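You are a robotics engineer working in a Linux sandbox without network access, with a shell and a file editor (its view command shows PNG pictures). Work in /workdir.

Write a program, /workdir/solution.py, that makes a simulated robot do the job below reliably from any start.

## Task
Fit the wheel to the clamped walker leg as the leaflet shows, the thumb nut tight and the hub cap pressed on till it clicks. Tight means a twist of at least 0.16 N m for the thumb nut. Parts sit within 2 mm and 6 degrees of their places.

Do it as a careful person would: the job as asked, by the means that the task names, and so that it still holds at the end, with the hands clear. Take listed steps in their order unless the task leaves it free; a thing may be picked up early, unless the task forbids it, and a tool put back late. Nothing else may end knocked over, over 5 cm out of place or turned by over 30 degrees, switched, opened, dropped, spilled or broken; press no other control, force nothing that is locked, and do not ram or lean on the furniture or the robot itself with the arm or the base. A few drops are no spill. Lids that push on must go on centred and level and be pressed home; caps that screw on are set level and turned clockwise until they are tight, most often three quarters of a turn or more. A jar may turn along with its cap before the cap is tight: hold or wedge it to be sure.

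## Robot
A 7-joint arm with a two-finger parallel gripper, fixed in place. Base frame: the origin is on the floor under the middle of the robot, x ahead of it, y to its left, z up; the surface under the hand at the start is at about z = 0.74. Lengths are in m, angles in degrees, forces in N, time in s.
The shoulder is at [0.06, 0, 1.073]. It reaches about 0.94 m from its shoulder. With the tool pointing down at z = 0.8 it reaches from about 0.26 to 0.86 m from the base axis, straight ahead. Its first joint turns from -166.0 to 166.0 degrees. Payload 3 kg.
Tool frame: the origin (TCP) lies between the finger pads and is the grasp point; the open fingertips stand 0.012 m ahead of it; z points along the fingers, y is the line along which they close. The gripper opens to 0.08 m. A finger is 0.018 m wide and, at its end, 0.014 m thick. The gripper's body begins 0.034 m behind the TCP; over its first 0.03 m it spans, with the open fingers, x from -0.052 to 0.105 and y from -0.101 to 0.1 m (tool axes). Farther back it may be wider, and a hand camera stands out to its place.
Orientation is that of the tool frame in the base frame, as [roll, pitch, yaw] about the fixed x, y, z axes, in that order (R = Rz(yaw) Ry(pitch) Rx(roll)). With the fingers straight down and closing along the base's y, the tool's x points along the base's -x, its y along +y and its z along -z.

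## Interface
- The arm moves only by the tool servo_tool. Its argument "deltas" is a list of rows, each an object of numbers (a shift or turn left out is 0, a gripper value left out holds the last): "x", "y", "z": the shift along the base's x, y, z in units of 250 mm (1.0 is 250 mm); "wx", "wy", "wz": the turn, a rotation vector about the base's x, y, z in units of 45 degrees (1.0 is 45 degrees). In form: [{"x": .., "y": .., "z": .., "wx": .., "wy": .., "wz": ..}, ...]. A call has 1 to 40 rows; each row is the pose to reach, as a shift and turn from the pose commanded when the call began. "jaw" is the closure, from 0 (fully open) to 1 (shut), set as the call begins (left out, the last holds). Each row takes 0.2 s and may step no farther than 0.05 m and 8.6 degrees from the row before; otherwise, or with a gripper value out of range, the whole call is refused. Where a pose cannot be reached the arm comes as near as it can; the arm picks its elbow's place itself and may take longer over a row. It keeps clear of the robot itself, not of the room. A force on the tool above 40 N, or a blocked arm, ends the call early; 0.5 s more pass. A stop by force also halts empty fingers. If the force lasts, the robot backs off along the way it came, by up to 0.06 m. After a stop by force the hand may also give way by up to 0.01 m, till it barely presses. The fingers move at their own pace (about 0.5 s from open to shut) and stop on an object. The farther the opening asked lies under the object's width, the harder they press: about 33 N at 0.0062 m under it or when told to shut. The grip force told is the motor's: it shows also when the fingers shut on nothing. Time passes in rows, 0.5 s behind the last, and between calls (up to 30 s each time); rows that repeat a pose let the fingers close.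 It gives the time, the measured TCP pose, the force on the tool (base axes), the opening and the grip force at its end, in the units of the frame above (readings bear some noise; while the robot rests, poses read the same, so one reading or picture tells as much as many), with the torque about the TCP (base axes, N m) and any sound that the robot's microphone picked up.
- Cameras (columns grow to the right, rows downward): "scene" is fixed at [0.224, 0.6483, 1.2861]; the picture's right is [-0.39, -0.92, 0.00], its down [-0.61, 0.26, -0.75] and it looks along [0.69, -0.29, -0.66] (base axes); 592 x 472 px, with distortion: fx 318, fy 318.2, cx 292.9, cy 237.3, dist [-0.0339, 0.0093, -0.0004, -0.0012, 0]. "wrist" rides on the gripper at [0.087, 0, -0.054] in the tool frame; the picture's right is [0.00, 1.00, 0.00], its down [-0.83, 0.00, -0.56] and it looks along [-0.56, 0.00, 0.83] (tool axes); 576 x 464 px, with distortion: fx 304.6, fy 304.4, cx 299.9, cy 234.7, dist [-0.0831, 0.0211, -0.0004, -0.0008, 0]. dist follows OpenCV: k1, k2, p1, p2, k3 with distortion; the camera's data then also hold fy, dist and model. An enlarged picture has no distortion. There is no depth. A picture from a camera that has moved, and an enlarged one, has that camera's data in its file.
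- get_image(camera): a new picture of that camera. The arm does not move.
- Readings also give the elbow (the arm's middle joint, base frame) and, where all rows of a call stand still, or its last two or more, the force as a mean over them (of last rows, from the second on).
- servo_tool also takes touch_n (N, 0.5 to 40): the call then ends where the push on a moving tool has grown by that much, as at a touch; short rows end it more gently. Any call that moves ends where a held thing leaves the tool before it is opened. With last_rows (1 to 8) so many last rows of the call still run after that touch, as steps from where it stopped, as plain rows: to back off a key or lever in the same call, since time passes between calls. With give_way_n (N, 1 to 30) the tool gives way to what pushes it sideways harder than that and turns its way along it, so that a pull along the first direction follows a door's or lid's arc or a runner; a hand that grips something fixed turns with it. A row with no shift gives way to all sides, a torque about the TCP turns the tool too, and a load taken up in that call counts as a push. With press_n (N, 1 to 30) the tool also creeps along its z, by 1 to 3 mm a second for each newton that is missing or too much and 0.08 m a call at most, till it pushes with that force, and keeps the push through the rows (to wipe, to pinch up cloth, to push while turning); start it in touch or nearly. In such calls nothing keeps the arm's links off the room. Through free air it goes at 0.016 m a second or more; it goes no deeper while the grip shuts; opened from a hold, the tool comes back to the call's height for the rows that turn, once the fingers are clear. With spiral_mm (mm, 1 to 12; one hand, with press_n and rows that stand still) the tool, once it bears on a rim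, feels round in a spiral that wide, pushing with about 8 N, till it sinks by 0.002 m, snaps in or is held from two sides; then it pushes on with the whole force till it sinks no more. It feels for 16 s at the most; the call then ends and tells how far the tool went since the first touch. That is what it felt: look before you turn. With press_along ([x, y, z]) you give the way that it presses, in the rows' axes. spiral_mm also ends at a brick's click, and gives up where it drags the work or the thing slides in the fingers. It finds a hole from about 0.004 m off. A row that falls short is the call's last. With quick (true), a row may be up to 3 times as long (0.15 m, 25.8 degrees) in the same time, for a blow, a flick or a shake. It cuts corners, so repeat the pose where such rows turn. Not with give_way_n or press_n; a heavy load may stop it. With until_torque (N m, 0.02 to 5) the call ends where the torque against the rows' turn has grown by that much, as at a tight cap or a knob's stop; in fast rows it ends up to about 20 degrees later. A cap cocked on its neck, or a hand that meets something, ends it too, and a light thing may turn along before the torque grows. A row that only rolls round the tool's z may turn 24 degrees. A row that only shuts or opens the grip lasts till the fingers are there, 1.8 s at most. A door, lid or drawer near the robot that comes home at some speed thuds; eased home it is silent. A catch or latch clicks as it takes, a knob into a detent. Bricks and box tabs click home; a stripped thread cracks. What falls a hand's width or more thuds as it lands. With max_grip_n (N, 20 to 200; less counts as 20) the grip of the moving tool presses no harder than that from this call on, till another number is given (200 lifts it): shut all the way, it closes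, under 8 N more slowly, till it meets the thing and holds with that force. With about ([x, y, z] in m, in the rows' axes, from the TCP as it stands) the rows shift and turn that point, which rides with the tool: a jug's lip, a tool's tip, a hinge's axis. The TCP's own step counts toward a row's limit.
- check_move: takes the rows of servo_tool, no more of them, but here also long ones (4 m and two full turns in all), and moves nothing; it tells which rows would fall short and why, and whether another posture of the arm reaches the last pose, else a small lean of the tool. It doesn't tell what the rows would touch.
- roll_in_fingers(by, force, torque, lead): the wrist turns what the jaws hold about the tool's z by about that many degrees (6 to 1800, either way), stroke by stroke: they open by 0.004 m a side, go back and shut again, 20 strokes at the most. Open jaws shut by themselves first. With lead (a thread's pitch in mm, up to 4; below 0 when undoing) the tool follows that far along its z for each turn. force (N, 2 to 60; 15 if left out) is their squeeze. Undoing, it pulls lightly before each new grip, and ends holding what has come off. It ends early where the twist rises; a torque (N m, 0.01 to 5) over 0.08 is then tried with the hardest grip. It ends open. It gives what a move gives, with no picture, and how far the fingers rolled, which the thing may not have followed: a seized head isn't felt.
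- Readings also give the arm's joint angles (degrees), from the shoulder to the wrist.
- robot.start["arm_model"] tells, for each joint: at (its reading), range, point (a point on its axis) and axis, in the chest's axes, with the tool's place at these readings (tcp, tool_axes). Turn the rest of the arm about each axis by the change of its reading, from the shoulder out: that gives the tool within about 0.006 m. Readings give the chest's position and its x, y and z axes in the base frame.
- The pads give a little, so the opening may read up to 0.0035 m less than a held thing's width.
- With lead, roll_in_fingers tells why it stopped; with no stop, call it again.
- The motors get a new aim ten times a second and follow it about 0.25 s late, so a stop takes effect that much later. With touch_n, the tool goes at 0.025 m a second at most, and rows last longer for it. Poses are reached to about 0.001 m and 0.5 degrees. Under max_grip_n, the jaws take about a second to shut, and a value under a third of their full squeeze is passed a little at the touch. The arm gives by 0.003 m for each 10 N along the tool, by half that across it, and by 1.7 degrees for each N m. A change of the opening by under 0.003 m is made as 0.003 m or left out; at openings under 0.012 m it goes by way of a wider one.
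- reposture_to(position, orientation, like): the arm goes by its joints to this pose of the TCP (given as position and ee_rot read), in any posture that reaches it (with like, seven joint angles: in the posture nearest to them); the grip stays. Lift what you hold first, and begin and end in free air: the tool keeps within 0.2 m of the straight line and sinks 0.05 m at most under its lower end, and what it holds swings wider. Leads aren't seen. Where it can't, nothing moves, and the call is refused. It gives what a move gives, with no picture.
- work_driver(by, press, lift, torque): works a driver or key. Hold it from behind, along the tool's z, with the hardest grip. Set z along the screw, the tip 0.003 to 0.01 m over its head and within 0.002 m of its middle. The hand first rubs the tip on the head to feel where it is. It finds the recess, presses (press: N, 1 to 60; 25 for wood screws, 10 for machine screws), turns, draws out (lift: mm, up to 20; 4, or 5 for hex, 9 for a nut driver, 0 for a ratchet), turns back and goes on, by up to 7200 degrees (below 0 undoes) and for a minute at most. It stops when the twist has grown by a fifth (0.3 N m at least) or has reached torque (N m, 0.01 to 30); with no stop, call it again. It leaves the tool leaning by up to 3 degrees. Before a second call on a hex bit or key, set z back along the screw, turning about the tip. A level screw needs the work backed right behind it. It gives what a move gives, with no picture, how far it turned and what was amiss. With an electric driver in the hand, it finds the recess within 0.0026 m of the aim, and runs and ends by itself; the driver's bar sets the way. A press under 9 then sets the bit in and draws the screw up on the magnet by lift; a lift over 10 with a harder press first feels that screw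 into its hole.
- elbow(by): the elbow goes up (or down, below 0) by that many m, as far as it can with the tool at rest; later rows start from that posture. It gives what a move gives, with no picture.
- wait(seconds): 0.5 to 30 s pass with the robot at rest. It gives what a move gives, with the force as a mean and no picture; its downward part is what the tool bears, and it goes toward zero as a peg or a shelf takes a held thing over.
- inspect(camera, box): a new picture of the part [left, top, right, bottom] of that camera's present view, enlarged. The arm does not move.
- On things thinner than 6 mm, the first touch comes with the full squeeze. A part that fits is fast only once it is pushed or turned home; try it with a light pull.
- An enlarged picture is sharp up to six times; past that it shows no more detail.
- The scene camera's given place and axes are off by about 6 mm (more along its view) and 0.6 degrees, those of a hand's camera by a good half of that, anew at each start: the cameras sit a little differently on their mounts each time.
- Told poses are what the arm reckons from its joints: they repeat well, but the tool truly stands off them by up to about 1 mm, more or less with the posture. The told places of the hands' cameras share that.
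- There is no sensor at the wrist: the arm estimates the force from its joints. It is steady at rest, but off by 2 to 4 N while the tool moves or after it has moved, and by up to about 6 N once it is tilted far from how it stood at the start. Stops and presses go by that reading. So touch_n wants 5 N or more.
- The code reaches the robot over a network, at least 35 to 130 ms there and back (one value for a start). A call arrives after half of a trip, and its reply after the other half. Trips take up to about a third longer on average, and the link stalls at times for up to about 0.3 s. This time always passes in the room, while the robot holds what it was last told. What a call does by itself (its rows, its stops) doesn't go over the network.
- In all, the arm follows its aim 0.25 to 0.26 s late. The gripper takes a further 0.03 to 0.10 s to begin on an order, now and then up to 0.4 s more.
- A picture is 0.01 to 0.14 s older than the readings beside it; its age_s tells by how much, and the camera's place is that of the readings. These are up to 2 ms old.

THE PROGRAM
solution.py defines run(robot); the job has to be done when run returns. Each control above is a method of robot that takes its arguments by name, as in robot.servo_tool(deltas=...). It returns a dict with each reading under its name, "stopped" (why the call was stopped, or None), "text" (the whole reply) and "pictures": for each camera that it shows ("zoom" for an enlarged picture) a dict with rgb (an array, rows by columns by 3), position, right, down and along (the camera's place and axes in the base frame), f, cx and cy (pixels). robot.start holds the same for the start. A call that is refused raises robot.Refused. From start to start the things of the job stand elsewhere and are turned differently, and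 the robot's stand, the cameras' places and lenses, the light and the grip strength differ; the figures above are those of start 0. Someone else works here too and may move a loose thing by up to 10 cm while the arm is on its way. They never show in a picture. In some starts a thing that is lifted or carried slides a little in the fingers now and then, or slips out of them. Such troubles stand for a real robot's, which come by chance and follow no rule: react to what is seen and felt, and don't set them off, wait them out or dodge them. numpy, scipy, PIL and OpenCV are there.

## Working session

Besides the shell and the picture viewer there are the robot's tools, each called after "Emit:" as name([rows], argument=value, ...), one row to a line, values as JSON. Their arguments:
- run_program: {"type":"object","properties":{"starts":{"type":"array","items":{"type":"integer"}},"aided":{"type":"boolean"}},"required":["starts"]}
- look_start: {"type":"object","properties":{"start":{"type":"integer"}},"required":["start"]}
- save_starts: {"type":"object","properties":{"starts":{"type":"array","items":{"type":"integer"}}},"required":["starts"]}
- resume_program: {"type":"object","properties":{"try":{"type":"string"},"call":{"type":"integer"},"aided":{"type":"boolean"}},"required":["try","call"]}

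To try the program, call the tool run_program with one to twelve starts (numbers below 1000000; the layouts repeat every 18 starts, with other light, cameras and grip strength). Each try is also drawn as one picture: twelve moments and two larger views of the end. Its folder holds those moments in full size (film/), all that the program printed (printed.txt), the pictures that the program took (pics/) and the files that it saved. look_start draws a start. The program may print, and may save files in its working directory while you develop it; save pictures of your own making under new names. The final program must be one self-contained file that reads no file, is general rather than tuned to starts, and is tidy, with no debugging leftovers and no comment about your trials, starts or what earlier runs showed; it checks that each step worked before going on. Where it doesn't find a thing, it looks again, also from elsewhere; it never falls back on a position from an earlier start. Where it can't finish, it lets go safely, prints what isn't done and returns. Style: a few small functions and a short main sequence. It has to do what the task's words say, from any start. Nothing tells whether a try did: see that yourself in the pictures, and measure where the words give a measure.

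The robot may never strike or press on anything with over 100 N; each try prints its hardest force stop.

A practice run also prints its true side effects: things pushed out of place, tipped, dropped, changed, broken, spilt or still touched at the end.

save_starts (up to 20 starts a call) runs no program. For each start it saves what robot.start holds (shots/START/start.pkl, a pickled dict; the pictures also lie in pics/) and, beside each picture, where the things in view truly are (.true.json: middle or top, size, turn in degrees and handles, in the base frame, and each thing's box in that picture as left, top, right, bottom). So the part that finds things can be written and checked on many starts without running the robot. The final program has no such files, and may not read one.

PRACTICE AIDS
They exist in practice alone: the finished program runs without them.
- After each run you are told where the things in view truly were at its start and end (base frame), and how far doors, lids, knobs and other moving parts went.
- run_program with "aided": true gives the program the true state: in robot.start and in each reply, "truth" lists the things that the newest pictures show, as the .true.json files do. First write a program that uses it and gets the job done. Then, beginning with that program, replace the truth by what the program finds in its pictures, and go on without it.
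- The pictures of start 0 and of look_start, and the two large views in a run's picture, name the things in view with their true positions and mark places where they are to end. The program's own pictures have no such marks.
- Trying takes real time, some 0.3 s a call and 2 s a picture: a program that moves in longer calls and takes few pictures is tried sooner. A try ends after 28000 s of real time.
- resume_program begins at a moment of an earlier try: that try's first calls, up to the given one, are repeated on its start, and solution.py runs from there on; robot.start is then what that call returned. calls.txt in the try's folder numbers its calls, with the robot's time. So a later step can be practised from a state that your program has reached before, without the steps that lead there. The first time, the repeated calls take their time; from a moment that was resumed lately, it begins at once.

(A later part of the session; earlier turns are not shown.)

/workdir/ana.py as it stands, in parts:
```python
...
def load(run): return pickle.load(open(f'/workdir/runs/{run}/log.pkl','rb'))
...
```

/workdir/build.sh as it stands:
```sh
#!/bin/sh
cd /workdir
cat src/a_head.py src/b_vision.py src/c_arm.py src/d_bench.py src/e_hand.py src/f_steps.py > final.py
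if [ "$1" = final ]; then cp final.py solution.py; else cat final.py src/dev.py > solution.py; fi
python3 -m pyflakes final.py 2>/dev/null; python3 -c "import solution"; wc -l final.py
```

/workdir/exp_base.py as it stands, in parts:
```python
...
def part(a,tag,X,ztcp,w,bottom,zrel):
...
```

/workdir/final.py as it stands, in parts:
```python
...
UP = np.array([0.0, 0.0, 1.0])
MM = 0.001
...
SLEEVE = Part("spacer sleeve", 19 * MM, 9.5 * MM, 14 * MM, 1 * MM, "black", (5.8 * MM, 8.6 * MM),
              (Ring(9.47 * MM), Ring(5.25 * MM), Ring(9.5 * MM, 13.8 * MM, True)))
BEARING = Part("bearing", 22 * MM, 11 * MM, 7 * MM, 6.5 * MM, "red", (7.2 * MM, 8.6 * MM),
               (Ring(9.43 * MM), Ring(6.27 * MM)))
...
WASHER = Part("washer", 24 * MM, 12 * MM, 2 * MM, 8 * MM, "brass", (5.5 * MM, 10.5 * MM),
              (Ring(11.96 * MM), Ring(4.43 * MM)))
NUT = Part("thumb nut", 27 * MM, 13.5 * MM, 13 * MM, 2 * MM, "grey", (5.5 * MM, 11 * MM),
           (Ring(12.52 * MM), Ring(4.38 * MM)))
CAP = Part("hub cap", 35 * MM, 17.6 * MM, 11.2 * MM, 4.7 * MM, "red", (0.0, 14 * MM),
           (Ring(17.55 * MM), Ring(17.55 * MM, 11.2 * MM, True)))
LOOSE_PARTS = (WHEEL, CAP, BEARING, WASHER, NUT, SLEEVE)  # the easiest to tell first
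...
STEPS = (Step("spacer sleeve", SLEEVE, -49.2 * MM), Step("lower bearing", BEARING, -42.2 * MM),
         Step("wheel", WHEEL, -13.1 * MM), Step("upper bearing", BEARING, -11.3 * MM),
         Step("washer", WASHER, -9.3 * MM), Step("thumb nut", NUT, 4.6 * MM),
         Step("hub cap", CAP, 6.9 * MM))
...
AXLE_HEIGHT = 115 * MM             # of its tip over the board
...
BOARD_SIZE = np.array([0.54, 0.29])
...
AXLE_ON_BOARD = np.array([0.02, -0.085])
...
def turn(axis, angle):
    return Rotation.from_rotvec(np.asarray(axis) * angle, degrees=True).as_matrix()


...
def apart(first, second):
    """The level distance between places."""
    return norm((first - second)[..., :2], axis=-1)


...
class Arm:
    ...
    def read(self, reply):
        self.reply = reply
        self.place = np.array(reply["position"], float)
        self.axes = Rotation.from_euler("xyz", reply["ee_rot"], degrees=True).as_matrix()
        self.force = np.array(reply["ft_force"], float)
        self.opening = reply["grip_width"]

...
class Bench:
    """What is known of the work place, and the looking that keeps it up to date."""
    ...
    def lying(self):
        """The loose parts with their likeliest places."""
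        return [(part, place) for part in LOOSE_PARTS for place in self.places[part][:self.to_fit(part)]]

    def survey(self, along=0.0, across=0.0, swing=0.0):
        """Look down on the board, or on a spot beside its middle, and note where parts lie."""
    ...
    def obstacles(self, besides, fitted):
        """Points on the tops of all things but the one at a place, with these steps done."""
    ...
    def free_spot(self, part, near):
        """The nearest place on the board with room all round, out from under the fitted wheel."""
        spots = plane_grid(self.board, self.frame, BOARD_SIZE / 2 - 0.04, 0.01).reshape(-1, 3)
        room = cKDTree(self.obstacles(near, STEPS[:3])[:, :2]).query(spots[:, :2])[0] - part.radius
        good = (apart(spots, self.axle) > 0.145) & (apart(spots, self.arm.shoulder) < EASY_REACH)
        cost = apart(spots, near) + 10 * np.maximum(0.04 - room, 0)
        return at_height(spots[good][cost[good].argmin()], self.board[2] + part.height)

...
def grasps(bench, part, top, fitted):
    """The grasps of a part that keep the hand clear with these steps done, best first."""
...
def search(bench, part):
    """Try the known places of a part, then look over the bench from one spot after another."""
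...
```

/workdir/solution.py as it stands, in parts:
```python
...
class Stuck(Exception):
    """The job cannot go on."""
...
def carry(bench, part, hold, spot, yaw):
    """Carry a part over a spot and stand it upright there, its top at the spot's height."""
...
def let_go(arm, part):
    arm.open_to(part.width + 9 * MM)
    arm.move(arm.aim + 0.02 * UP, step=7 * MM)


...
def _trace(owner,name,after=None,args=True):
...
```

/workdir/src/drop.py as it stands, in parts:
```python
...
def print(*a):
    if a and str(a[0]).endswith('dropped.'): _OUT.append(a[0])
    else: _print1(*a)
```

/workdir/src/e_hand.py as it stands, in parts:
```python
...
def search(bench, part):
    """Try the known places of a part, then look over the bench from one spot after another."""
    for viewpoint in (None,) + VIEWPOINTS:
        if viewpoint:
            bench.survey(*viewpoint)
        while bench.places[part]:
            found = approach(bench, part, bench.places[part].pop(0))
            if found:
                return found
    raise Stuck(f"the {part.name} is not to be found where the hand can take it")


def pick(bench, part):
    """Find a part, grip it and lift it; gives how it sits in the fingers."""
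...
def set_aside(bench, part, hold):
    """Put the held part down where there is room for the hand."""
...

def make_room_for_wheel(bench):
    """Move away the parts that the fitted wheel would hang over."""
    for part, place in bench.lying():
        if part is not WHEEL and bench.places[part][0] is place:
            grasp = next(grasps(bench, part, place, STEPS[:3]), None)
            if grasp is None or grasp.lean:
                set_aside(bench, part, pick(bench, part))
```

```bash
cd /workdir && awk '$2>66 && $2<80' runs/018_start200/calls.txt | head -12; echo; awk '$2>125 && $2<138' runs/023_start3/calls.txt; python3 - <<'E'
import numpy as np
np.set_printoptions(precision=4,suppress=True,linewidth=200)
J=np.load('runs/023_start3/joints.npy'); print(J[(J[:,0]>124)&(J[:,0]<138)][:,:4])
J=np.load('runs/023_start8/joints.npy'); print(J[(J[:,0]>88)&(J[:,0]<104)][:,:4])
E
grep -B3 -A3 "sleeve is not" runs/023_start8/trace.txt | cut -c1-200; grep -A8 "sleeve is not" runs/023_start3/trace.txt | cut -c1-200
```

```text
44 66.6 s servo_tool
45 67.9 s servo_tool
46 68.0 s inspect
47 69.8 s servo_tool
48 71.7 s servo_tool
49 73.4 s servo_tool
50 74.7 s servo_tool
51 76.4 s servo_tool
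52 78.0 s servo_tool
53 78.0 s inspect

68 125.4 s servo_tool
69 126.9 s servo_tool
70 127.0 s inspect
71 129.0 s servo_tool
72 130.9 s servo_tool
73 132.7 s servo_tool
74 133.8 s servo_tool
75 135.8 s servo_tool
76 137.1 s servo_tool
77 137.2 s inspect
[[125.4      0.4505   0.5498   0.9134]
 [126.9      0.4507   0.5496   0.8385]
 [129.       0.4517   0.549    0.7886]
 [130.9      0.4515   0.549    0.7632]
 [132.7      0.4514   0.549    0.7629]
 [133.8      0.4514   0.549    0.7629]
 [135.8      0.4511   0.5486   0.9135]
 [137.1      0.515    0.5896   0.9134]]
[[ 89.7      0.4216   0.3636   1.0477]
 [ 91.5      0.3918   0.3356   0.9128]
 [ 92.8      0.3915   0.3354   0.8373]
 [ 95.1      0.3912   0.3353   0.7875]
 [ 96.2      0.3914   0.3361   0.7889]
 [ 98.2      0.3913   0.3369   0.7635]
 [ 99.9      0.3918   0.3366   0.7636]
 [101.       0.3918   0.3366   0.7636]
 [102.8      0.3911   0.3361   0.9136]]
[  70.4] survey  -> None wheel [[0.372, 0.545]]; hub cap [[0.468, 0.423]]; bearing [[0.48, 0.169], [0.405, 0.169]]; washer [[0.405, 0.244], [0.455, 0.33]]; thumb nut [[0.454, 0.331], [0.392, 0.336]]; 
[  70.4] plan_grasp  spacer sleeve [0.3921 0.3356 0.7619] -> G([0.3921 0.3356 0.7629] yaw -0 lean 0) 
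[  92.8] look_closely  spacer sleeve [0.3921 0.3356 0.7619] -> S([0.3917 0.3361 0.762 ] tilt 0.4 q0.58) 
Another attempt is needed: the spacer sleeve is not in the fingers.
[ 104.7]    NOT SEEN spacer sleeve height_on_axle:spacer sleeve pic 22
[ 108.0]    NOT SEEN spacer sleeve height_on_axle:spacer sleeve pic 23
[ 108.0] height_on_axle  spacer sleeve -> None axle [0.565  0.3901 0.8626]
--
[ 287.6] survey  0 -0.1000 0 -> None hub cap [[0.468, 0.423]]; bearing [[0.48, 0.169], [0.406, 0.169]]; washer [[0.454, 0.33], [0.406, 0.244]]; thumb nut [[0.454, 0.331]]; spacer sleeve [[0.609, 0.186
[ 287.6] plan_grasp  spacer sleeve [0.6091 0.1863 0.7619] -> None 
[ 310.5] survey  -0.2500 0 0 -> None hub cap [[0.566, -0.103], [0.638, -0.006]]; bearing [[0.405, 0.17], [0.48, 0.17]]; washer [[0.405, 0.245]]; thumb nut [[0.454, 0.331]]
Stopped: the spacer sleeve is not to be found where the hand can take it. Not fitted: spacer sleeve, lower bearing, wheel, upper bearing, washer, thumb nut, hub cap.
Another attempt is needed: the spacer sleeve is not in the fingers.
[ 137.1]    NOT SEEN spacer sleeve height_on_axle:spacer sleeve pic 31
[ 140.2]    NOT SEEN spacer sleeve height_on_axle:spacer sleeve pic 32
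[ 140.2] height_on_axle  spacer sleeve -> None axle [0.5148 0.5899 0.8636]
[ 143.7] survey  -> None wheel [[0.329, 0.747]]; hub cap [[0.426, 0.618]]; bearing [[0.429, 0.371], [0.354, 0.371]]; washer [[0.355, 0.446], [0.386, 0.53]]; thumb nut [[0.384, 0.53], [0.354, 0.447]]; 
[ 143.7] plan_grasp  spacer sleeve [0.4469 0.4949 0.7626] -> G([0.4469 0.4949 0.7636] yaw -0 lean 16) 
[ 168.0] look_closely  spacer sleeve [0.4469 0.4949 0.7626] -> S([0.4461 0.4938 0.7633] tilt 1.2 q0.57) 
[ 178.5]    seen S([0.5148 0.5898 0.9122] tilt 0.5 q0.56) pic 40
[ 178.5] measure_hold  spacer sleeve H([0.2 0.  1.1] ax [-15.7   0.1] lean 16) -> H([0.2 0.  0.9] ax [-15.7   0.1] lean 16) 
```

```bash
cd /workdir && cat > /tmp/g.py <<'E'
import sys,json,pickle,numpy as np,importlib
sys.path.insert(0,'/workdir')
import final as F
from multiprocessing import Pool
N={'spacer sleeve':F.SLEEVE,'wheel bearing':F.BEARING,'walker wheel':F.WHEEL,'brass washer':F.WASHER,'thumb nut':F.NUT,'hub cap':F.CAP}
import glob,re
def layout(s):
    T={}
    for f in glob.glob(f'/workdir/shots/{s}/pics/*.true.json'):
        d=json.load(open(f)); d=d if isinstance(d,list) else d.get('things',d)
        for t in d: T[(t['name'],tuple(np.round(t['middle'],2)))]=t
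    return list(T.values())
print(layout(0)[0])
E
python3 /tmp/g.py; nproc
```

```text
2Traceback (most recent call last):
  File "/tmp/g.py", line 13, in <module>
    print(layout(0)[0])
          ~~~~~~^^^
  File "/tmp/g.py", line 11, in layout
    for t in d: T[(t['name'],tuple(np.round(t['middle'],2)))]=t
                                            ~^^^^^^^^^^
KeyError: 'middle'
```

```bash
cd /workdir && head -c 700 shots/0/pics/000_scene.true.json; echo; cat lay.py | head -30
```

```text
{"time_s": 0.0, "things": [{"name": "spacer sleeve", "centre": [0.529, 0.388, 0.756], "size": [0.019, 0.019, 0.014], "yaw": 49.0, "tilt": 0, "foot_top_z": [0.749, 0.763], "box": [348, 307, 358, 318]}, {"name": "wheel bearing", "centre": [0.455, 0.22, 0.759], "size": [0.022, 0.022, 0.007], "yaw": -90.0, "tilt": 0, "foot_top_z": [0.756, 0.763], "box": [438, 306, 451, 317]}, {"name": "walker wheel", "centre": [0.522, 0.63, 0.766], "size": [0.127, 0.127, 0.034], "yaw": -5.0, "tilt": 0, "foot_top_z": [0.749, 0.783], "box": [199, 325, 273, 396]}, {"name": "wheel bearing", "centre": [0.53, 0.22, 0.759], "size": [0.022, 0.022, 0.007], "yaw": -90.0, "tilt": 0, "foot_top_z": [0.756, 0.763], "box": [41
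import json,pickle,numpy as np
for s in range(18):
    st=pickle.load(open(f'shots/{s}/start.pkl','rb'))
    T={}
    for c in ('scene','wrist'):
        for t in json.load(open(f'shots/{s}/pics/000_{c}.true.json'))['things']:
            T[(t['name'],tuple(t['centre']))]=t
    print(s,st['position'],st['ee_rot'],st['joint angles'],'chest',st['chest position'], 'scene',st['pictures']['scene']['position'])
    w=st['pictures']['wrist']; print('   wrist',w['f'],w['cx'],w['cy'],w['rgb'].shape,w['position'],w['along'],w.get('dist'))
    print('   ','; '.join(f"{k[0].split()[-1]} {k[1][0]:.3f},{k[1][1]:.3f},{k[1][2]:.3f} y{t['yaw']:.0f}" for k,t in T.items() if k[0] in('spacer sleeve','wheel bearing','walker wheel','brass washer','thumb nut','hub cap','clamped walker leg','wheel kit board')))
print(st['arm_model'])
```

```bash
cd /workdir && cat > /tmp/g.py <<'E'
import sys,json,pickle,numpy as np,glob,types
sys.path.insert(0,'/workdir')
import final as F
from final import *
N={'spacer sleeve':F.SLEEVE,'wheel bearing':F.BEARING,'walker wheel':F.WHEEL,'brass washer':F.WASHER,'thumb nut':F.NUT,'hub cap':F.CAP}
def layout(s):
    T={}
    for f in glob.glob(f'/workdir/shots/{s}/pics/*.true.json'):
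        for t in json.load(open(f))['things']: T[(t['name'],tuple(np.round(t['centre'],2)))]=t
    return list(T.values())
def bench(s):
    L=layout(s); b=Bench.__new__(Bench); b.arm=types.SimpleNamespace(shoulder=np.array([0.06,0,1.073]))
    bd=[t for t in L if t['name']=='wheel kit board']
    if not bd: return None
    bd=bd[0]; b.board=np.array([*bd['centre'][:2],0.749]); b.frame=turn(UP,bd['yaw']+180); b.axle=b.board+b.frame@[*AXLE_ON_BOARD,AXLE_HEIGHT]
    b.places={p:[np.array([*t['centre'][:2],t['foot_top_z'][1]]) for t in L if N.get(t['name']) is p] for p in LOOSE_PARTS}
    b.pegs=[];b.fitted=[]
    return b if all(b.places.values()) else None
if __name__=='__main__':
  rng=np.random.default_rng(0); R={}
  for s in range(18):
    for k in (0,2,5,6):
      for rep in range(8):
        b=bench(s)
        if b is None: continue
        b.fitted=list(STEPS[:k]); part=STEPS[k].part
        if k>=2: b.pegs.append(b.places[BEARING].pop(0))
        if k>=5:
            b.pegs+= b.places[BEARING]+b.places[WASHER]
            for p in (NUT,CAP):
                g=next(grasps(b,p,b.places[p][0],STEPS[:3]),None)
                if g is None or g.lean: b.places[p][0]=b.free_spot(p,b.places[p][0])
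        p0=b.places[part].pop(0)
        from scipy.spatial import cKDTree
        low=b.obstacles(p0+1,STEPS[:0]); T=cKDTree(low[:,:2])
        for _ in range(200):
            a=rng.uniform(0,6.3); p=p0+rng.uniform(.04,.10)*np.array([np.cos(a),np.sin(a),0])
            if T.query(p[:2])[0]>part.radius+.005 and (np.abs((p-b.board)@b.frame)[:2]<BOARD_SIZE/2-part.radius*.7).all(): break
        else: continue
        res=[next(grasps(b,part,p,b.fitted),None) is not None]
        if not res[0]:
            F.GRIP_ROOM=6*MM; res.append(next(grasps(b,part,p,b.fitted),None) is not None); F.GRIP_ROOM=13*MM
            b.places={q:[] for q in LOOSE_PARTS}
            res.append(next(grasps(b,part,p,b.fitted),None) is not None)
            print(s,part.name,res,'rel axle',np.round((p-b.axle)@b.frame,3)[:2],'d',round(apart(p,b.axle),3),'reach',round(apart(p,b.arm.shoulder),3),flush=True)
        else: res+=[True,True]
        R.setdefault(part.name,[]).append(res)
  for k,v in R.items(): print(k,len(v),np.mean(v,0))
E
timeout 560 python3 /tmp/g.py > /tmp/g.out; tail -60 /tmp/g.out
```

```text
0 spacer sleeve [False, False, True] rel axle [-0.089  0.069] d 0.112 reach 0.599
0 thumb nut [False, False, False] rel axle [0.06  0.061] d 0.085 reach 0.703
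0 thumb nut [False, False, False] rel axle [0.088 0.034] d 0.095 reach 0.742
3 thumb nut [False, False, False] rel axle [-0.02   0.068] d 0.071 reach 0.689
3 hub cap [False, False, False] rel axle [0.066 0.062] d 0.091 reach 0.765
5 thumb nut [False, False, False] rel axle [-0.013  0.09 ] d 0.091 reach 0.629
5 hub cap [False, False, False] rel axle [-0.006  0.091] d 0.091 reach 0.632
5 hub cap [False, False, False] rel axle [-0.019  0.083] d 0.085 reach 0.632
6 thumb nut [False, False, False] rel axle [0.018 0.061] d 0.064 reach 0.638
6 hub cap [False, False, False] rel axle [0.036 0.076] d 0.085 reach 0.641
7 spacer sleeve [False, False, True] rel axle [-0.073  0.057] d 0.092 reach 0.58
8 thumb nut [False, False, False] rel axle [-0.04   0.075] d 0.085 reach 0.554
8 thumb nut [False, False, False] rel axle [-0.066  0.067] d 0.095 reach 0.544
8 thumb nut [False, False, False] rel axle [-0.014  0.069] d 0.07 reach 0.576
8 thumb nut [False, False, False] rel axle [-0.071  0.071] d 0.101 reach 0.538
8 hub cap [False, False, False] rel axle [0.016 0.08 ] d 0.081 reach 0.588
9 hub cap [False, False, False] rel axle [-0.04   0.077] d 0.087 reach 0.596
10 thumb nut [False, False, False] rel axle [-0.03   0.074] d 0.08 reach 0.56
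10 thumb nut [False, False, False] rel axle [-0.025  0.072] d 0.076 reach 0.564
11 thumb nut [False, False, False] rel axle [0.03  0.075] d 0.081 reach 0.708
11 thumb nut [False, False, False] rel axle [-0.026  0.081] d 0.085 reach 0.667
11 thumb nut [False, False, False] rel axle [0.026 0.078] d 0.082 reach 0.703
11 hub cap [False, False, False] rel axle [-0.031  0.087] d 0.092 reach 0.66
12 spacer sleeve [False, False, False] rel axle [0.096 0.019] d 0.098 reach 0.831
12 spacer sleeve [False, False, False] rel axle [0.105 0.021] d 0.107 reach 0.837
12 spacer sleeve [False, False, True] rel axle [-0.004  0.065] d 0.065 reach 0.726
12 spacer sleeve [False, False, True] rel axle [0.129 0.066] d 0.145 reach 0.829
12 spacer sleeve [False, False, True] rel axle [0.086 0.027] d 0.09 reach 0.819
12 wheel [False, False, False] rel axle [0.182 0.087] d 0.202 reach 0.86
12 thumb nut [False, False, False] rel axle [-0.023  0.078] d 0.081 reach 0.703
13 thumb nut [False, False, True] rel axle [0.    0.096] d 0.096 reach 0.624
13 hub cap [False, False, False] rel axle [0.05  0.062] d 0.079 reach 0.685
14 thumb nut [False, False, False] rel axle [-0.039  0.066] d 0.077 reach 0.703
14 thumb nut [False, False, False] rel axle [-0.031  0.075] d 0.081 reach 0.701
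14 thumb nut [False, False, False] rel axle [-0.012  0.073] d 0.074 reach 0.715
16 hub cap [False, False, False] rel axle [-0.069  0.065] d 0.095 reach 0.545
16 hub cap [False, False, False] rel axle [0.032 0.074] d 0.081 reach 0.603
spacer sleeve 104 [0.93269231 0.93269231 0.98076923]
wheel 104 [0.99038462 0.99038462 0.99038462]
thumb nut 104 [0.81730769 0.81730769 0.82692308]
hub cap 104 [0.90384615 0.90384615 0.90384615]
```

```bash
cd /workdir && python3 - <<'E'
import glob,re
for f in sorted(glob.glob('runs/01[3-8]*/trace.txt')+glob.glob('runs/02[13]*/trace.txt')):
    L=open(f).read().split('\n')
    ax=[l for l in L if 'find_axle' in l]
    for i,l in enumerate(L):
        m=re.match(r'Another attempt is needed: the (.*) is not in the fingers',l)
        ns=re.search(r'look_closely  (.*?) \[.*-> None',l)
        if (m and 'left the tool' not in L[i-1]) or (ns and not f.startswith('runs/023')):
            name=(m or ns).group(1)
            prev=L[i-1] if m else l
            nxt=[x for x in L[i+1:] if 'look_closely  '+name in x and 'S(' in x][:1]
            g=[x for x in L[i+1:] if 'plan_grasp  '+name in x][:1]
            print(f[5:-10],name,'grip' if m else 'look',re.findall(r'\[([^\]]*)\]',prev)[-1][:16],'->',re.findall(r'\[([^\]]*)\]',nxt[0])[-1][:16] if nxt else None,g[0][-16:] if g else '','axle',re.findall(r'\[([^\]]*)\]',ax[0])[-1][:15],'t',prev[1:7])
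E
```

```text
013_start13 thumb nut look 0.6732 0.1102 0. -> 0.6512 0.0514 0. yaw -35 lean 0)  axle 0.7453 0.018  0 t  176.5
013_start13 thumb nut look 0.7292 0.1026 0. -> 0.6512 0.0514 0. 0.762 ] -> None  axle 0.7453 0.018  0 t  182.0
013_start13 thumb nut look  0.4789 -0.0213  -> None 0.762 ] -> None  axle 0.7453 0.018  0 t  660.3
013_start13 thumb nut look 0.5307 0.0305 0. -> None yaw -55 lean 0)  axle 0.7453 0.018  0 t  674.9
013_start13 thumb nut look  0.5315 -0.0739  -> None yaw -45 lean 0)  axle 0.7453 0.018  0 t  680.3
013_start13 thumb nut look  0.4793 -0.0209  -> None 0.762 ] -> None  axle 0.7453 0.018  0 t  685.6
013_start13 thumb nut look  0.58  -0.179  0 -> None yaw -45 lean 0)  axle 0.7453 0.018  0 t  703.5
013_start13 thumb nut look 0.5309 0.029  0. -> None yaw -55 lean 0)  axle 0.7453 0.018  0 t  722.3
013_start13 thumb nut look  0.5309 -0.0753  -> None yaw -45 lean 0)  axle 0.7453 0.018  0 t  727.7
013_start13 thumb nut look  0.4792 -0.0219  -> None 0.762 ] -> None  axle 0.7453 0.018  0 t  733.0
013_start13 thumb nut look  0.4764 -0.0162  -> None yaw -55 lean 0)  axle 0.7453 0.018  0 t  755.9
013_start13 thumb nut look  0.5294 -0.0684  -> None yaw -45 lean 0)  axle 0.7453 0.018  0 t  761.5
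013_start13 thumb nut look 0.5277 0.0351 0. -> None yaw -55 lean 0)  axle 0.7453 0.018  0 t  766.8
013_start13 thumb nut look  0.5326 -0.075   -> None 0.762 ] -> None  axle 0.7453 0.018  0 t  780.3
013_start13 thumb nut look  0.5278 -0.0759  -> None yaw -45 lean 0)  axle 0.7453 0.018  0 t  794.5
013_start13 thumb nut look 0.5283 0.0281 0. -> None yaw -45 lean 0)  axle 0.7453 0.018  0 t  799.8
013_start13 thumb nut look  0.4757 -0.0237  -> None  axle 0.7453 0.018  0 t  805.1
013_start5 thumb nut look  0.6634 -0.1356  -> None 0.762 ] -> None  axle  0.7457 -0.1949 t  606.8
013_start5 thumb nut look  0.5306 -0.1827  -> None yaw -55 lean 0)  axle  0.7457 -0.1949 t  621.0
013_start5 thumb nut look  0.531  -0.2875  -> None yaw -45 lean 0)  axle  0.7457 -0.1949 t  626.5
013_start5 thumb nut look  0.478  -0.2344  -> None 0.762 ] -> None  axle  0.7457 -0.1949 t  632.0
013_start5 thumb nut look  0.5313 -0.182   -> None yaw -55 lean 0)  axle  0.7457 -0.1949 t  661.2
013_start5 thumb nut look  0.5317 -0.2859  -> None yaw -45 lean 0)  axle  0.7457 -0.1949 t  666.9
013_start5 thumb nut look  0.4791 -0.2333  -> None 0.762 ] -> None  axle  0.7457 -0.1949 t  672.5
013_start5 thumb nut look  0.4763 -0.2277  -> None yaw -45 lean 0)  axle  0.7457 -0.1949 t  696.3
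013_start5 thumb nut look  0.5297 -0.1801  -> None yaw -55 lean 0)  axle  0.7457 -0.1949 t  701.9
013_start5 thumb nut look  0.5284 -0.2798  -> None yaw -55 lean 0)  axle  0.7457 -0.1949 t  707.6
013_start5 thumb nut look  0.5321 -0.2878  -> None yaw -45 lean 0)  axle  0.7457 -0.1949 t  722.4
013_start5 thumb nut look  0.5309 -0.1838  -> None yaw -45 lean 0)  axle  0.7457 -0.1949 t  728.0
013_start5 thumb nut look  0.4791 -0.2356  -> None yaw -45 lean 0)  axle  0.7457 -0.1949 t  733.4
013_start5 thumb nut look  0.5273 -0.1842  -> None yaw -45 lean 0)  axle  0.7457 -0.1949 t  746.7
013_start5 thumb nut look  0.4751 -0.2356  -> None yaw -55 lean 0)  axle  0.7457 -0.1949 t  752.2
013_start5 thumb nut look  0.5277 -0.2882  -> None  axle  0.7457 -0.1949 t  757.7
016_start12 hub cap look 0.5281 0.3261 0. -> 0.4733 0.5289 0.  yaw -0 lean 0)  axle 0.6146 0.5408 0 t  206.7
016_start12 hub cap look 0.4543 0.3261 0. -> 0.4733 0.5289 0.  yaw -0 lean 0)  axle 0.6146 0.5408 0 t  212.8
016_start12 thumb nut look 0.5269 0.3231 0. -> 0.4712 0.456  0. aw 130 lean 16)  axle 0.6146 0.5408 0 t  377.7
016_start12 thumb nut look 0.6415 0.2793 0. -> 0.4712 0.456  0.  yaw -0 lean 0)  axle 0.6146 0.5408 0 t  387.4
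016_start12 thumb nut look 0.4531 0.3963 0. -> 0.4707 0.455  0. yaw -10 lean 0)  axle 0.6146 0.5408 0 t  423.1
016_start12 thumb nut look 0.5269 0.3219 0. -> 0.4707 0.455  0. ] yaw 0 lean 0)  axle 0.6146 0.5408 0 t  429.2
016_start15 wheel look 0.5215 0.6216 0. -> 0.5241 0.6265 0. 0.7834] -> None  axle 0.7149 0.4405 0 t  208.0
016_start15 wheel look 0.6155 0.4836 0. -> 0.5241 0.6265 0.  yaw -0 lean 8)  axle 0.7149 0.4405 0 t  216.1
016_start15 wheel grip 0.5241 0.6265 0. -> 0.5101 0.5687 0. ] yaw 0 lean 0)  axle 0.7149 0.4405 0 t  243.0
016_start15 wheel look 0.5745 0.3676 0. -> 0.5101 0.5687 0.  yaw -0 lean 0)  axle 0.7149 0.4405 0 t  267.3
016_start15 wheel look 0.5715 0.4956 0. -> 0.5101 0.5687 0.  yaw -0 lean 0)  axle 0.7149 0.4405 0 t  274.1
016_start15 thumb nut grip 0.5825 0.3642 0. -> 0.5827 0.3628 0. yaw -10 lean 0)  axle 0.7149 0.4405 0 t  400.9
016_start15 thumb nut look 0.6247 0.2268 0. -> 0.5827 0.3628 0. aw 100 lean 16)  axle 0.7149 0.4405 0 t  419.4
016_start15 thumb nut look 0.7375 0.1722 0. -> 0.5827 0.3628 0.  yaw -0 lean 0)  axle 0.7149 0.4405 0 t  427.8
016_start8 wheel look 0.446  0.3332 0. -> 0.3717 0.545  0.  yaw -0 lean 0)  axle 0.5646 0.3902 0 t  170.8
016_start8 wheel look 0.4565 0.4201 0. -> 0.3717 0.545  0.  yaw -0 lean 0)  axle 0.5646 0.3902 0 t  178.6
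017_start115 hub cap grip 0.4878 0.3351 0. -> 0.475  0.2716 0.  yaw -0 lean 0)  axle 0.5658 0.4398 0 t  127.0
017_start116 spacer sleeve grip 0.3921 0.3364 0. -> 0.3639 0.2786 0.  yaw -0 lean 0)  axle 0.5648 0.3904 0 t   68.0
017_start120 hub cap grip 0.5267 0.4994 0. -> 0.4971 0.5493 0.  yaw 30 lean 0)  axle 0.6144 0.5403 0 t  132.3
018_start200 spacer sleeve grip 0.4398 0.4703 0. -> 0.4814 0.4163 0.  yaw -0 lean 0)  axle 0.5652 0.4402 0 t   67.9
018_start202 spacer sleeve look 0.4398 0.4328 0. -> 0.4411 0.3795 0. yaw -40 lean 0)  axle 0.6141 0.4901 0 t   69.9
018_start205 wheel look 0.4145 0.5634 0. -> 0.4844 0.5616 0.  yaw -0 lean 0)  axle 0.5644 0.4397 0 t  153.4
023_start2 washer grip 0.4731 0.3598 0. -> 0.4741 0.3601 0. aw -10 lean 16)  axle 0.5651 0.4399 0 t  408.2
023_start3 spacer sleeve grip 0.4517 0.5489 0. -> 0.4461 0.4938 0. yaw -0 lean 16)  axle 0.5148 0.5899 0 t  126.9
023_start8 spacer sleeve grip 0.3917 0.3361 0. -> 0.4244 0.3768 0.  yaw -0 lean 0)  axle 0.565  0.3901 0 t   92.8
```

```bash
cd /workdir && python3 - <<'E'
def sub(f,a,b,n=1):
    s=open(f).read(); assert s.count(a)>=1,(f,a); open(f,'w').write(s.replace(a,b,n))
H='src/e_hand.py'
sub(H,'''        if viewpoint:
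            bench.survey(*viewpoint)
        while''','''        if viewpoint:
            bench.survey(*viewpoint)
            make_room_around(bench, part)
        while''')
sub(H,'''def make_room_for_wheel(bench):''','''def make_room_around(bench, part):
    """If the hand cannot get at a part, move away the nearest neighbour that it can get at."""
    for place in bench.places[part][:1]:
        if any(grasps(bench, part, place, bench.fitted)):
            return
        for other, spot in sorted(bench.lying(), key=lambda lying: apart(lying[1], place) - lying[0].radius):
            near = 10 * MM < apart(spot, place) < other.radius + part.radius + 0.05
            if near and other is not part and any(grasps(bench, other, spot, bench.fitted)):
                bench.places[other].sort(key=lambda known: apart(known, spot))
                set_aside(bench, other, pick(bench, other))
                return


def make_room_for_wheel(bench):''')
E
./build.sh; python3 - <<'E'
import sys; sys.path.insert(0,'/tmp')
from g import *
from scipy.spatial import cKDTree
rng=np.random.default_rng(1)
for s in (0,2,7,8,10,12,14):
    b=bench(s)
    if b is None: continue
    p0=b.places[SLEEVE].pop(0); T=cKDTree(b.obstacles(p0+1,[])[:,:2]); n=0
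    for _ in range(120):
        a=rng.uniform(0,6.3); p=p0+rng.uniform(.04,.10)*np.array([np.cos(a),np.sin(a),0])
        if not .0165<T.query(p[:2])[0]<.03: continue
        if not any(grasps(b,SLEEVE,p,[])):
            print(s,np.round(p,3),np.round((p-b.axle)@b.frame,3)[:2],[(o.name,round(apart(q,p),3)) for o,q in b.lying() if apart(q,p)<o.radius+.06]); n+=1
            if n==2: break
E
```

```text
1071 final.py
0 [0.551 0.35  0.763] [-0.09   0.064] [('hub cap', np.float64(0.04))]
0 [0.552 0.344 0.763] [-0.096  0.063] [('hub cap', np.float64(0.036))]
7 [0.481 0.38  0.763] [-0.06   0.084] [('hub cap', np.float64(0.045))]
7 [0.493 0.38  0.763] [-0.06   0.072] [('hub cap', np.float64(0.045))]
10 [0.455 0.354 0.763] [-0.086  0.06 ] [('hub cap', np.float64(0.046))]
12 [0.538 0.671 0.763] [0.131 0.077] [('wheel', np.float64(0.084))]
12 [0.55  0.526 0.763] [-0.014  0.065] [('hub cap', np.float64(0.036))]
14 [0.58  0.62  0.763] [0.13  0.085] [('wheel', np.float64(0.086))]
14 [0.58  0.629 0.763] [0.139 0.085] [('wheel', np.float64(0.082))]
```

```bash
cd /workdir && cat >> solution.py <<'E'
_trace(_G,'make_room_around')
def do_step(bench, step, _d=do_step):
    if step is STEPS[0]:
        c=min([((0.615,0.44),(0.551,0.35)),((0.565,0.44),(0.49,0.378)),((0.665,0.49),(0.58,0.625))],key=lambda e:norm(bench.axle[:2]-e[0]))[1]
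        h=pick(bench,SLEEVE); spot=np.array([*c,bench.board[2]+0.014+(0.02 if c[1]<0.6 else 0.036)])
        carry(bench,SLEEVE,h,spot,bench.yaw); let_go(bench.arm,SLEEVE); bench.survey()
    if step is STEPS[3]: raise Stuck('enough')
    _d(bench, step)
E
```

```text
(no output)
```

Emit:
run_program(starts=[0,7,14])

```text
start 0: the program ran to its end; ended at 269 s after 154 calls; force stops 0; side effects: none; picture: runs/024_start0/film.png
truly, at the start (base frame, m): spacer sleeve middle [0.529, 0.388, 0.756], turned 49.0 degrees; wheel bearing middle [0.455, 0.22, 0.759], turned -90.0 degrees; walker wheel middle [0.522, 0.63, 0.766], turned -5.0 degrees; wheel bearing middle [0.53, 0.22, 0.759], turned -90.0 degrees; brass washer middle [0.455, 0.295, 0.758], turned -90.0 degrees; thumb nut middle [0.518, 0.502, 0.755], turned 47.0 degrees; hub cap middle [0.525, 0.32, 0.757], turned -90.0 degrees; clamped walker leg middle [0.615, 0.333, 0.806], turned -90.0 degrees; wheel kit board middle [0.53, 0.42, 0.75], turned -90.0 degrees; day cup middle [0.61, 0.026, 0.755], turned -90.0 degrees
truly, at the end (base frame, m): walker wheel middle [0.615, 0.44, 0.834], turned -5.0 degrees; wheel bearing middle [0.53, 0.22, 0.759], turned -90.0 degrees; brass washer middle [0.455, 0.295, 0.758], turned -90.0 degrees; thumb nut middle [0.488, 0.511, 0.755], turned 47.0 degrees; hub cap middle [0.525, 0.32, 0.757], turned -90.0 degrees; clamped walker leg middle [0.615, 0.333, 0.806], turned -90.0 degrees; wheel kit board middle [0.53, 0.42, 0.75], turned -90.0 degrees; walker wheel leaflet middle [0.896, 0.491, 0.873], turned -77.0 degrees
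[ 263.6] Stopped: enough. Not fitted: upper bearing, washer, thumb nut, hub cap.
[ 268.6] pictures 40 cpu 83.3 wall 219

start 7: the program ran to its end; ended at 224 s after 132 calls; force stops 0; side effects: none; picture: runs/024_start7/film.png
truly, at the start (base frame, m): spacer sleeve middle [0.489, 0.441, 0.756], turned -110.0 degrees; wheel bearing middle [0.405, 0.22, 0.759], turned -90.0 degrees; walker wheel middle [0.415, 0.565, 0.766], turned -34.0 degrees; wheel bearing middle [0.48, 0.22, 0.759], turned -90.0 degrees; brass washer middle [0.405, 0.295, 0.758], turned -90.0 degrees; thumb nut middle [0.411, 0.342, 0.755], turned -177.0 degrees; hub cap middle [0.487, 0.335, 0.757], turned -56.0 degrees; clamped walker leg middle [0.565, 0.333, 0.806], turned -90.0 degrees; wheel kit board middle [0.48, 0.42, 0.75], turned -90.0 degrees
truly, at the end (base frame, m): wheel bearing middle [0.405, 0.22, 0.759], turned -90.0 degrees; walker wheel middle [0.565, 0.441, 0.834], turned -34.0 degrees; brass washer middle [0.405, 0.295, 0.758], turned -90.0 degrees; thumb nut middle [0.411, 0.342, 0.755], turned -177.0 degrees; hub cap middle [0.44, 0.284, 0.757], turned -59.0 degrees; clamped walker leg middle [0.565, 0.333, 0.806], turned -90.0 degrees; wheel kit board middle [0.48, 0.42, 0.75], turned -90.0 degrees; walker wheel leaflet middle [0.84, 0.403, 0.873], turned -87.0 degrees
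[ 219.6] Stopped: enough. Not fitted: upper bearing, washer, thumb nut, hub cap.
[ 224.3] pictures 38 cpu 81.2 wall 200

start 14: the program ran to its end; ended at 118 s after 66 calls; force stops 0; side effects: none; picture: runs/024_start14/film.png
truly, at the start (base frame, m): spacer sleeve middle [0.545, 0.538, 0.756], turned 95.0 degrees; wheel bearing middle [0.505, 0.27, 0.759], turned -90.0 degrees; walker wheel middle [0.504, 0.66, 0.766], turned 103.0 degrees; wheel bearing middle [0.58, 0.27, 0.759], turned -90.0 degrees; brass washer middle [0.505, 0.345, 0.758], turned -90.0 degrees; thumb nut middle [0.548, 0.434, 0.755], turned -171.0 degrees; hub cap middle [0.575, 0.37, 0.757], turned -90.0 degrees; wheel kit board middle [0.58, 0.47, 0.75], turned -90.0 degrees; clamped walker leg middle [0.665, 0.382, 0.806], turned -90.0 degrees
truly, at the end (base frame, m): spacer sleeve middle [0.523, 0.547, 0.756], turned 76.0 degrees; wheel bearing middle [0.505, 0.27, 0.759], turned -90.0 degrees; walker wheel middle [0.504, 0.66, 0.766], turned 103.0 degrees; wheel bearing middle [0.58, 0.27, 0.759], turned -90.0 degrees; brass washer middle [0.505, 0.345, 0.758], turned -90.0 degrees; thumb nut middle [0.548, 0.434, 0.755], turned -171.0 degrees; hub cap middle [0.575, 0.37, 0.757], turned -90.0 degrees; wheel kit board middle [0.58, 0.47, 0.75], turned -90.0 degrees; clamped walker leg middle [0.665, 0.382, 0.806], turned -90.0 degrees; walker wheel leaflet middle [0.904, 0.547, 0.873], turned -73.0 degrees
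[ 102.9] Stopped: the arm cannot bring the spacer sleeve to its place. Not fitted: spacer sleeve, lower bearing, wheel, upper bearing, washer, thumb nut, hub cap.
[ 118.5] pictures 24 cpu 49.5 wall 125
```

```bash
cd /workdir && for s in 0 7; do grep "make_room_around\|plan_grasp\|set_aside" runs/024_start$s/trace.txt | cut -c1-150 | head -6; echo; done; sed -i 's/(0.551,0.35)/(0.552,0.341)/; s/(0.49,0.378)/(0.497,0.369)/; s/((0.665,0.49),(0.58,0.625))/((0.665,0.49),(0.58,0.625))/' solution.py; tail -8 solution.py
```

```text
[  63.8] plan_grasp  spacer sleeve [0.5294 0.3902 0.7642] -> G([0.5294 0.3902 0.7652] yaw 0 lean 0) 
[ 108.7] plan_grasp  spacer sleeve [0.5516 0.3512 0.7642] -> G([0.5516 0.3512 0.7652] yaw 10 lean 16) 
[ 160.7] plan_grasp  bearing [0.4556 0.2222 0.7642] -> G([0.4556 0.2222 0.7707] yaw -0 lean 0) 
[ 197.5] plan_grasp  thumb nut [0.5174 0.5042 0.7632] -> G([0.5174 0.5042 0.7652] yaw -0 lean 0) 
[ 227.5] set_aside  thumb nut H([0.1 0.  1.5] ax [-0.1 -0.1] lean 0) -> None [0.4876 0.5126 0.7632]
[ 227.5] plan_grasp  wheel [0.5216 0.6326 0.7842] -> G([0.5216 0.6326 0.7857] yaw -0 lean 8) 

[  61.4] plan_grasp  spacer sleeve [0.4891 0.4398 0.7629] -> G([0.4891 0.4398 0.7639] yaw 0 lean 0) 
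[ 108.3] plan_grasp  spacer sleeve [0.4897 0.3768 0.7629] -> G([0.4897 0.3768 0.7639] yaw 10 lean 0) 
[ 155.2] plan_grasp  bearing [0.4795 0.2178 0.7629] -> G([0.4795 0.2178 0.7694] yaw -10 lean 0) 
[ 187.2] plan_grasp  wheel [0.4155 0.5636 0.7829] -> G([0.4155 0.5636 0.7844] yaw -0 lean 0) 

_trace(_G,'make_room_around')
def do_step(bench, step, _d=do_step):
    if step is STEPS[0]:
        c=min([((0.615,0.44),(0.552,0.341)),((0.565,0.44),(0.497,0.369)),((0.665,0.49),(0.58,0.625))],key=lambda e:norm(bench.axle[:2]-e[0]))[1]
        h=pick(bench,SLEEVE); spot=np.array([*c,bench.board[2]+0.014+(0.02 if c[1]<0.6 else 0.036)])
        carry(bench,SLEEVE,h,spot,bench.yaw); let_go(bench.arm,SLEEVE); bench.survey()
    if step is STEPS[3]: raise Stuck('enough')
    _d(bench, step)
```

Emit:
run_program(starts=[0,7])

```text
start 0: the program ran to its end; ended at 267 s after 155 calls; force stops 0; side effects: none; picture: runs/025_start0/film.png
truly, at the start (base frame, m): spacer sleeve middle [0.529, 0.388, 0.756], turned 49.0 degrees; wheel bearing middle [0.455, 0.22, 0.759], turned -90.0 degrees; walker wheel middle [0.522, 0.63, 0.766], turned -5.0 degrees; wheel bearing middle [0.53, 0.22, 0.759], turned -90.0 degrees; brass washer middle [0.455, 0.295, 0.758], turned -90.0 degrees; thumb nut middle [0.518, 0.502, 0.755], turned 47.0 degrees; hub cap middle [0.525, 0.32, 0.757], turned -90.0 degrees; clamped walker leg middle [0.615, 0.333, 0.806], turned -90.0 degrees; wheel kit board middle [0.53, 0.42, 0.75], turned -90.0 degrees; day cup middle [0.61, 0.026, 0.755], turned -90.0 degrees
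truly, at the end (base frame, m): walker wheel middle [0.616, 0.44, 0.834], turned -5.0 degrees; wheel bearing middle [0.53, 0.22, 0.759], turned -90.0 degrees; brass washer middle [0.455, 0.295, 0.758], turned -90.0 degrees; thumb nut middle [0.488, 0.512, 0.755], turned 47.0 degrees; hub cap middle [0.525, 0.32, 0.757], turned -90.0 degrees; clamped walker leg middle [0.615, 0.333, 0.806], turned -90.0 degrees; wheel kit board middle [0.53, 0.42, 0.75], turned -90.0 degrees; walker wheel leaflet middle [0.896, 0.491, 0.873], turned -77.0 degrees
[ 262.0] Stopped: enough. Not fitted: upper bearing, washer, thumb nut, hub cap.
[ 267.0] pictures 40 cpu 81.4 wall 206

start 7: the program ran to its end; ended at 485 s after 218 calls; force stops 0; side effects: none; picture: runs/025_start7/film.png
truly, at the start (base frame, m): spacer sleeve middle [0.489, 0.441, 0.756], turned -110.0 degrees; wheel bearing middle [0.405, 0.22, 0.759], turned -90.0 degrees; walker wheel middle [0.415, 0.565, 0.766], turned -34.0 degrees; wheel bearing middle [0.48, 0.22, 0.759], turned -90.0 degrees; brass washer middle [0.405, 0.295, 0.758], turned -90.0 degrees; thumb nut middle [0.411, 0.342, 0.755], turned -177.0 degrees; hub cap middle [0.487, 0.335, 0.757], turned -56.0 degrees; clamped walker leg middle [0.565, 0.333, 0.806], turned -90.0 degrees; wheel kit board middle [0.48, 0.42, 0.75], turned -90.0 degrees
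truly, at the end (base frame, m): wheel bearing middle [0.405, 0.22, 0.759], turned -90.0 degrees; walker wheel middle [0.565, 0.441, 0.834], turned -34.0 degrees; brass washer middle [0.405, 0.295, 0.758], turned -90.0 degrees; thumb nut middle [0.411, 0.342, 0.755], turned -177.0 degrees; hub cap middle [0.46, 0.257, 0.757], turned -51.0 degrees; clamped walker leg middle [0.565, 0.333, 0.806], turned -90.0 degrees; wheel kit board middle [0.48, 0.42, 0.75], turned -90.0 degrees; walker wheel leaflet middle [0.84, 0.403, 0.873], turned -87.0 degrees
[ 232.1] Another attempt is needed: the fingers met something beside the spacer sleeve.
[ 480.4] Stopped: enough. Not fitted: upper bearing, washer, thumb nut, hub cap.
[ 485.0] pictures 101 cpu 298.9 wall 512
```

```bash
cd /workdir && grep "make_room_around\|plan_grasp\|set_aside\|survey\|Another\|look_cl\|touch" runs/025_start7/trace.txt | sed 's/wheel \[\[[^]]*\]\]; //; s/bearing \[\[.*thumb nut/.. nut/' | cut -c1-190 | sed -n 4,50p; grep "plan_grasp" runs/025_start0/trace.txt | head -2
```

```text
[  81.9] look_closely  spacer sleeve [0.4904 0.4402 0.7633] -> S([0.4895 0.441  0.7627] tilt 1.2 q0.69) 
[ 103.1] survey  -> None hub cap [[0.488, 0.335]]; .. nut [[0.412, 0.342], [0.405, 0.296]]; spacer sleeve [[0.496, 0.368]]
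[ 103.1] plan_grasp  spacer sleeve [0.4965 0.3681 0.7633] -> None 
[ 123.0] survey  0 0 0 -> None hub cap [[0.487, 0.335]]; .. nut [[0.411, 0.342], [0.405, 0.296]]; spacer sleeve [[0.496, 0.368]]
[ 123.0] make_room_around  spacer sleeve -> None 
[ 123.0] plan_grasp  spacer sleeve [0.4965 0.3681 0.7633] -> None 
[ 148.0] survey  0.0800 0 40 -> None hub cap [[0.487, 0.335]]; .. nut [[0.412, 0.342], [0.418, 0.572]]; spacer sleeve [[0.496, 0.369]]
[ 148.0] make_room_around  spacer sleeve -> None 
[ 148.0] plan_grasp  spacer sleeve [0.4965 0.3689 0.7633] -> None 
[ 176.4] survey  -0.0800 0 -40 -> None hub cap [[0.487, 0.334], [0.549, 0.045]]; .. nut [[0.411, 0.341], [0.405, 0.295]]; spacer sleeve [[0.496, 0.368], [0.622, 0.33]]
[ 176.4] make_room_around  spacer sleeve -> None 
[ 176.4] plan_grasp  spacer sleeve [0.4965 0.3679 0.7633] -> None 
[ 176.4] plan_grasp  spacer sleeve [0.6222 0.3298 0.7633] -> None 
[ 203.4] survey  0.2500 0 0 -> None thumb nut [[0.421, 0.559]]; spacer sleeve [[0.498, 0.368]]
[ 203.4] make_room_around  spacer sleeve -> None 
[ 203.4] plan_grasp  spacer sleeve [0.4977 0.3679 0.7633] -> G([0.4977 0.3679 0.7643] yaw -0 lean 16) 
[ 228.4] look_closely  spacer sleeve [0.4977 0.3679 0.7633] -> S([0.4966 0.3691 0.7627] tilt 0.5 q0.59) 
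[ 232.1]    ! stopped in row 5: touch [0.4957 0.3695 0.7788] [-1.9 -0.2  1.4] 0.032
Another attempt is needed: the fingers met something beside the spacer sleeve.
[ 242.7] survey  -> None hub cap [[0.488, 0.335]]; .. nut [[0.412, 0.342], [0.405, 0.296]]; spacer sleeve [[0.497, 0.369]]
[ 242.7] plan_grasp  spacer sleeve [0.4971 0.3687 0.7633] -> None 
[ 264.1] survey  0 0 0 -> None hub cap [[0.487, 0.334], [0.481, 0.338]]; .. nut [[0.411, 0.341], [0.405, 0.296]]; spacer sleeve [[0.496, 0.368]]
[ 264.1] make_room_around  spacer sleeve -> None 
[ 264.1] plan_grasp  spacer sleeve [0.4965 0.3681 0.7633] -> None 
[ 288.4] survey  0.0800 0 40 -> None hub cap [[0.487, 0.335]]; .. nut [[0.496, 0.37], [0.412, 0.342]]; spacer sleeve [[0.496, 0.369]]
[ 288.4] make_room_around  spacer sleeve -> None 
[ 288.4] plan_grasp  spacer sleeve [0.4965 0.3689 0.7633] -> None 
[ 315.1] survey  -0.0800 0 -40 -> None hub cap [[0.487, 0.334], [0.549, 0.045]]; .. nut [[0.411, 0.341], [0.405, 0.295]]; spacer sleeve [[0.496, 0.368]]
[ 315.1] make_room_around  spacer sleeve -> None 
[ 315.1] plan_grasp  spacer sleeve [0.4965 0.3679 0.7633] -> None 
[ 340.9] survey  0.2500 0 0 -> None thumb nut [[0.421, 0.559]]; spacer sleeve [[0.496, 0.369]]
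[ 340.9] make_room_around  spacer sleeve -> None 
[ 340.9] plan_grasp  spacer sleeve [0.4965 0.3685 0.7633] -> G([0.4965 0.3685 0.7643] yaw -0 lean 16) 
[ 365.9] look_closely  spacer sleeve [0.4965 0.3685 0.7633] -> S([0.4962 0.3691 0.763 ] tilt 0.4 q0.53) 
[ 395.1] survey  0 0 0 -> None hub cap [[0.461, 0.257]]; .. nut [[0.412, 0.342], [0.405, 0.296]]
[ 395.1] make_room_around  bearing -> None 
[ 395.1] plan_grasp  bearing [0.4809 0.2194 0.7633] -> G([0.4809 0.2194 0.7698] yaw -20 lean 16) 
[ 417.9] look_closely  bearing [0.4809 0.2194 0.7633] -> S([0.4802 0.22   0.763 ] tilt 0.1 q1.00) 
[ 436.7]    ! stopped in row 10: touch [0.5658 0.44   0.8657] [-1.5  0.3  0.1] 0.0209
[ 447.9] plan_grasp  wheel [0.4156 0.564  0.7833] -> G([0.4156 0.564  0.7848] yaw -0 lean 0) 
[ 454.3] look_closely  wheel [0.4156 0.564  0.7833] -> S([0.4151 0.565  0.7831] tilt 0.2 q0.71) 
[  62.4] plan_grasp  spacer sleeve [0.5288 0.389  0.7637] -> G([0.5288 0.389  0.7647] yaw -0 lean 0) 
[ 106.6] plan_grasp  spacer sleeve [0.5522 0.341  0.7637] -> G([0.5522 0.341  0.7647] yaw 10 lean 16) 
```

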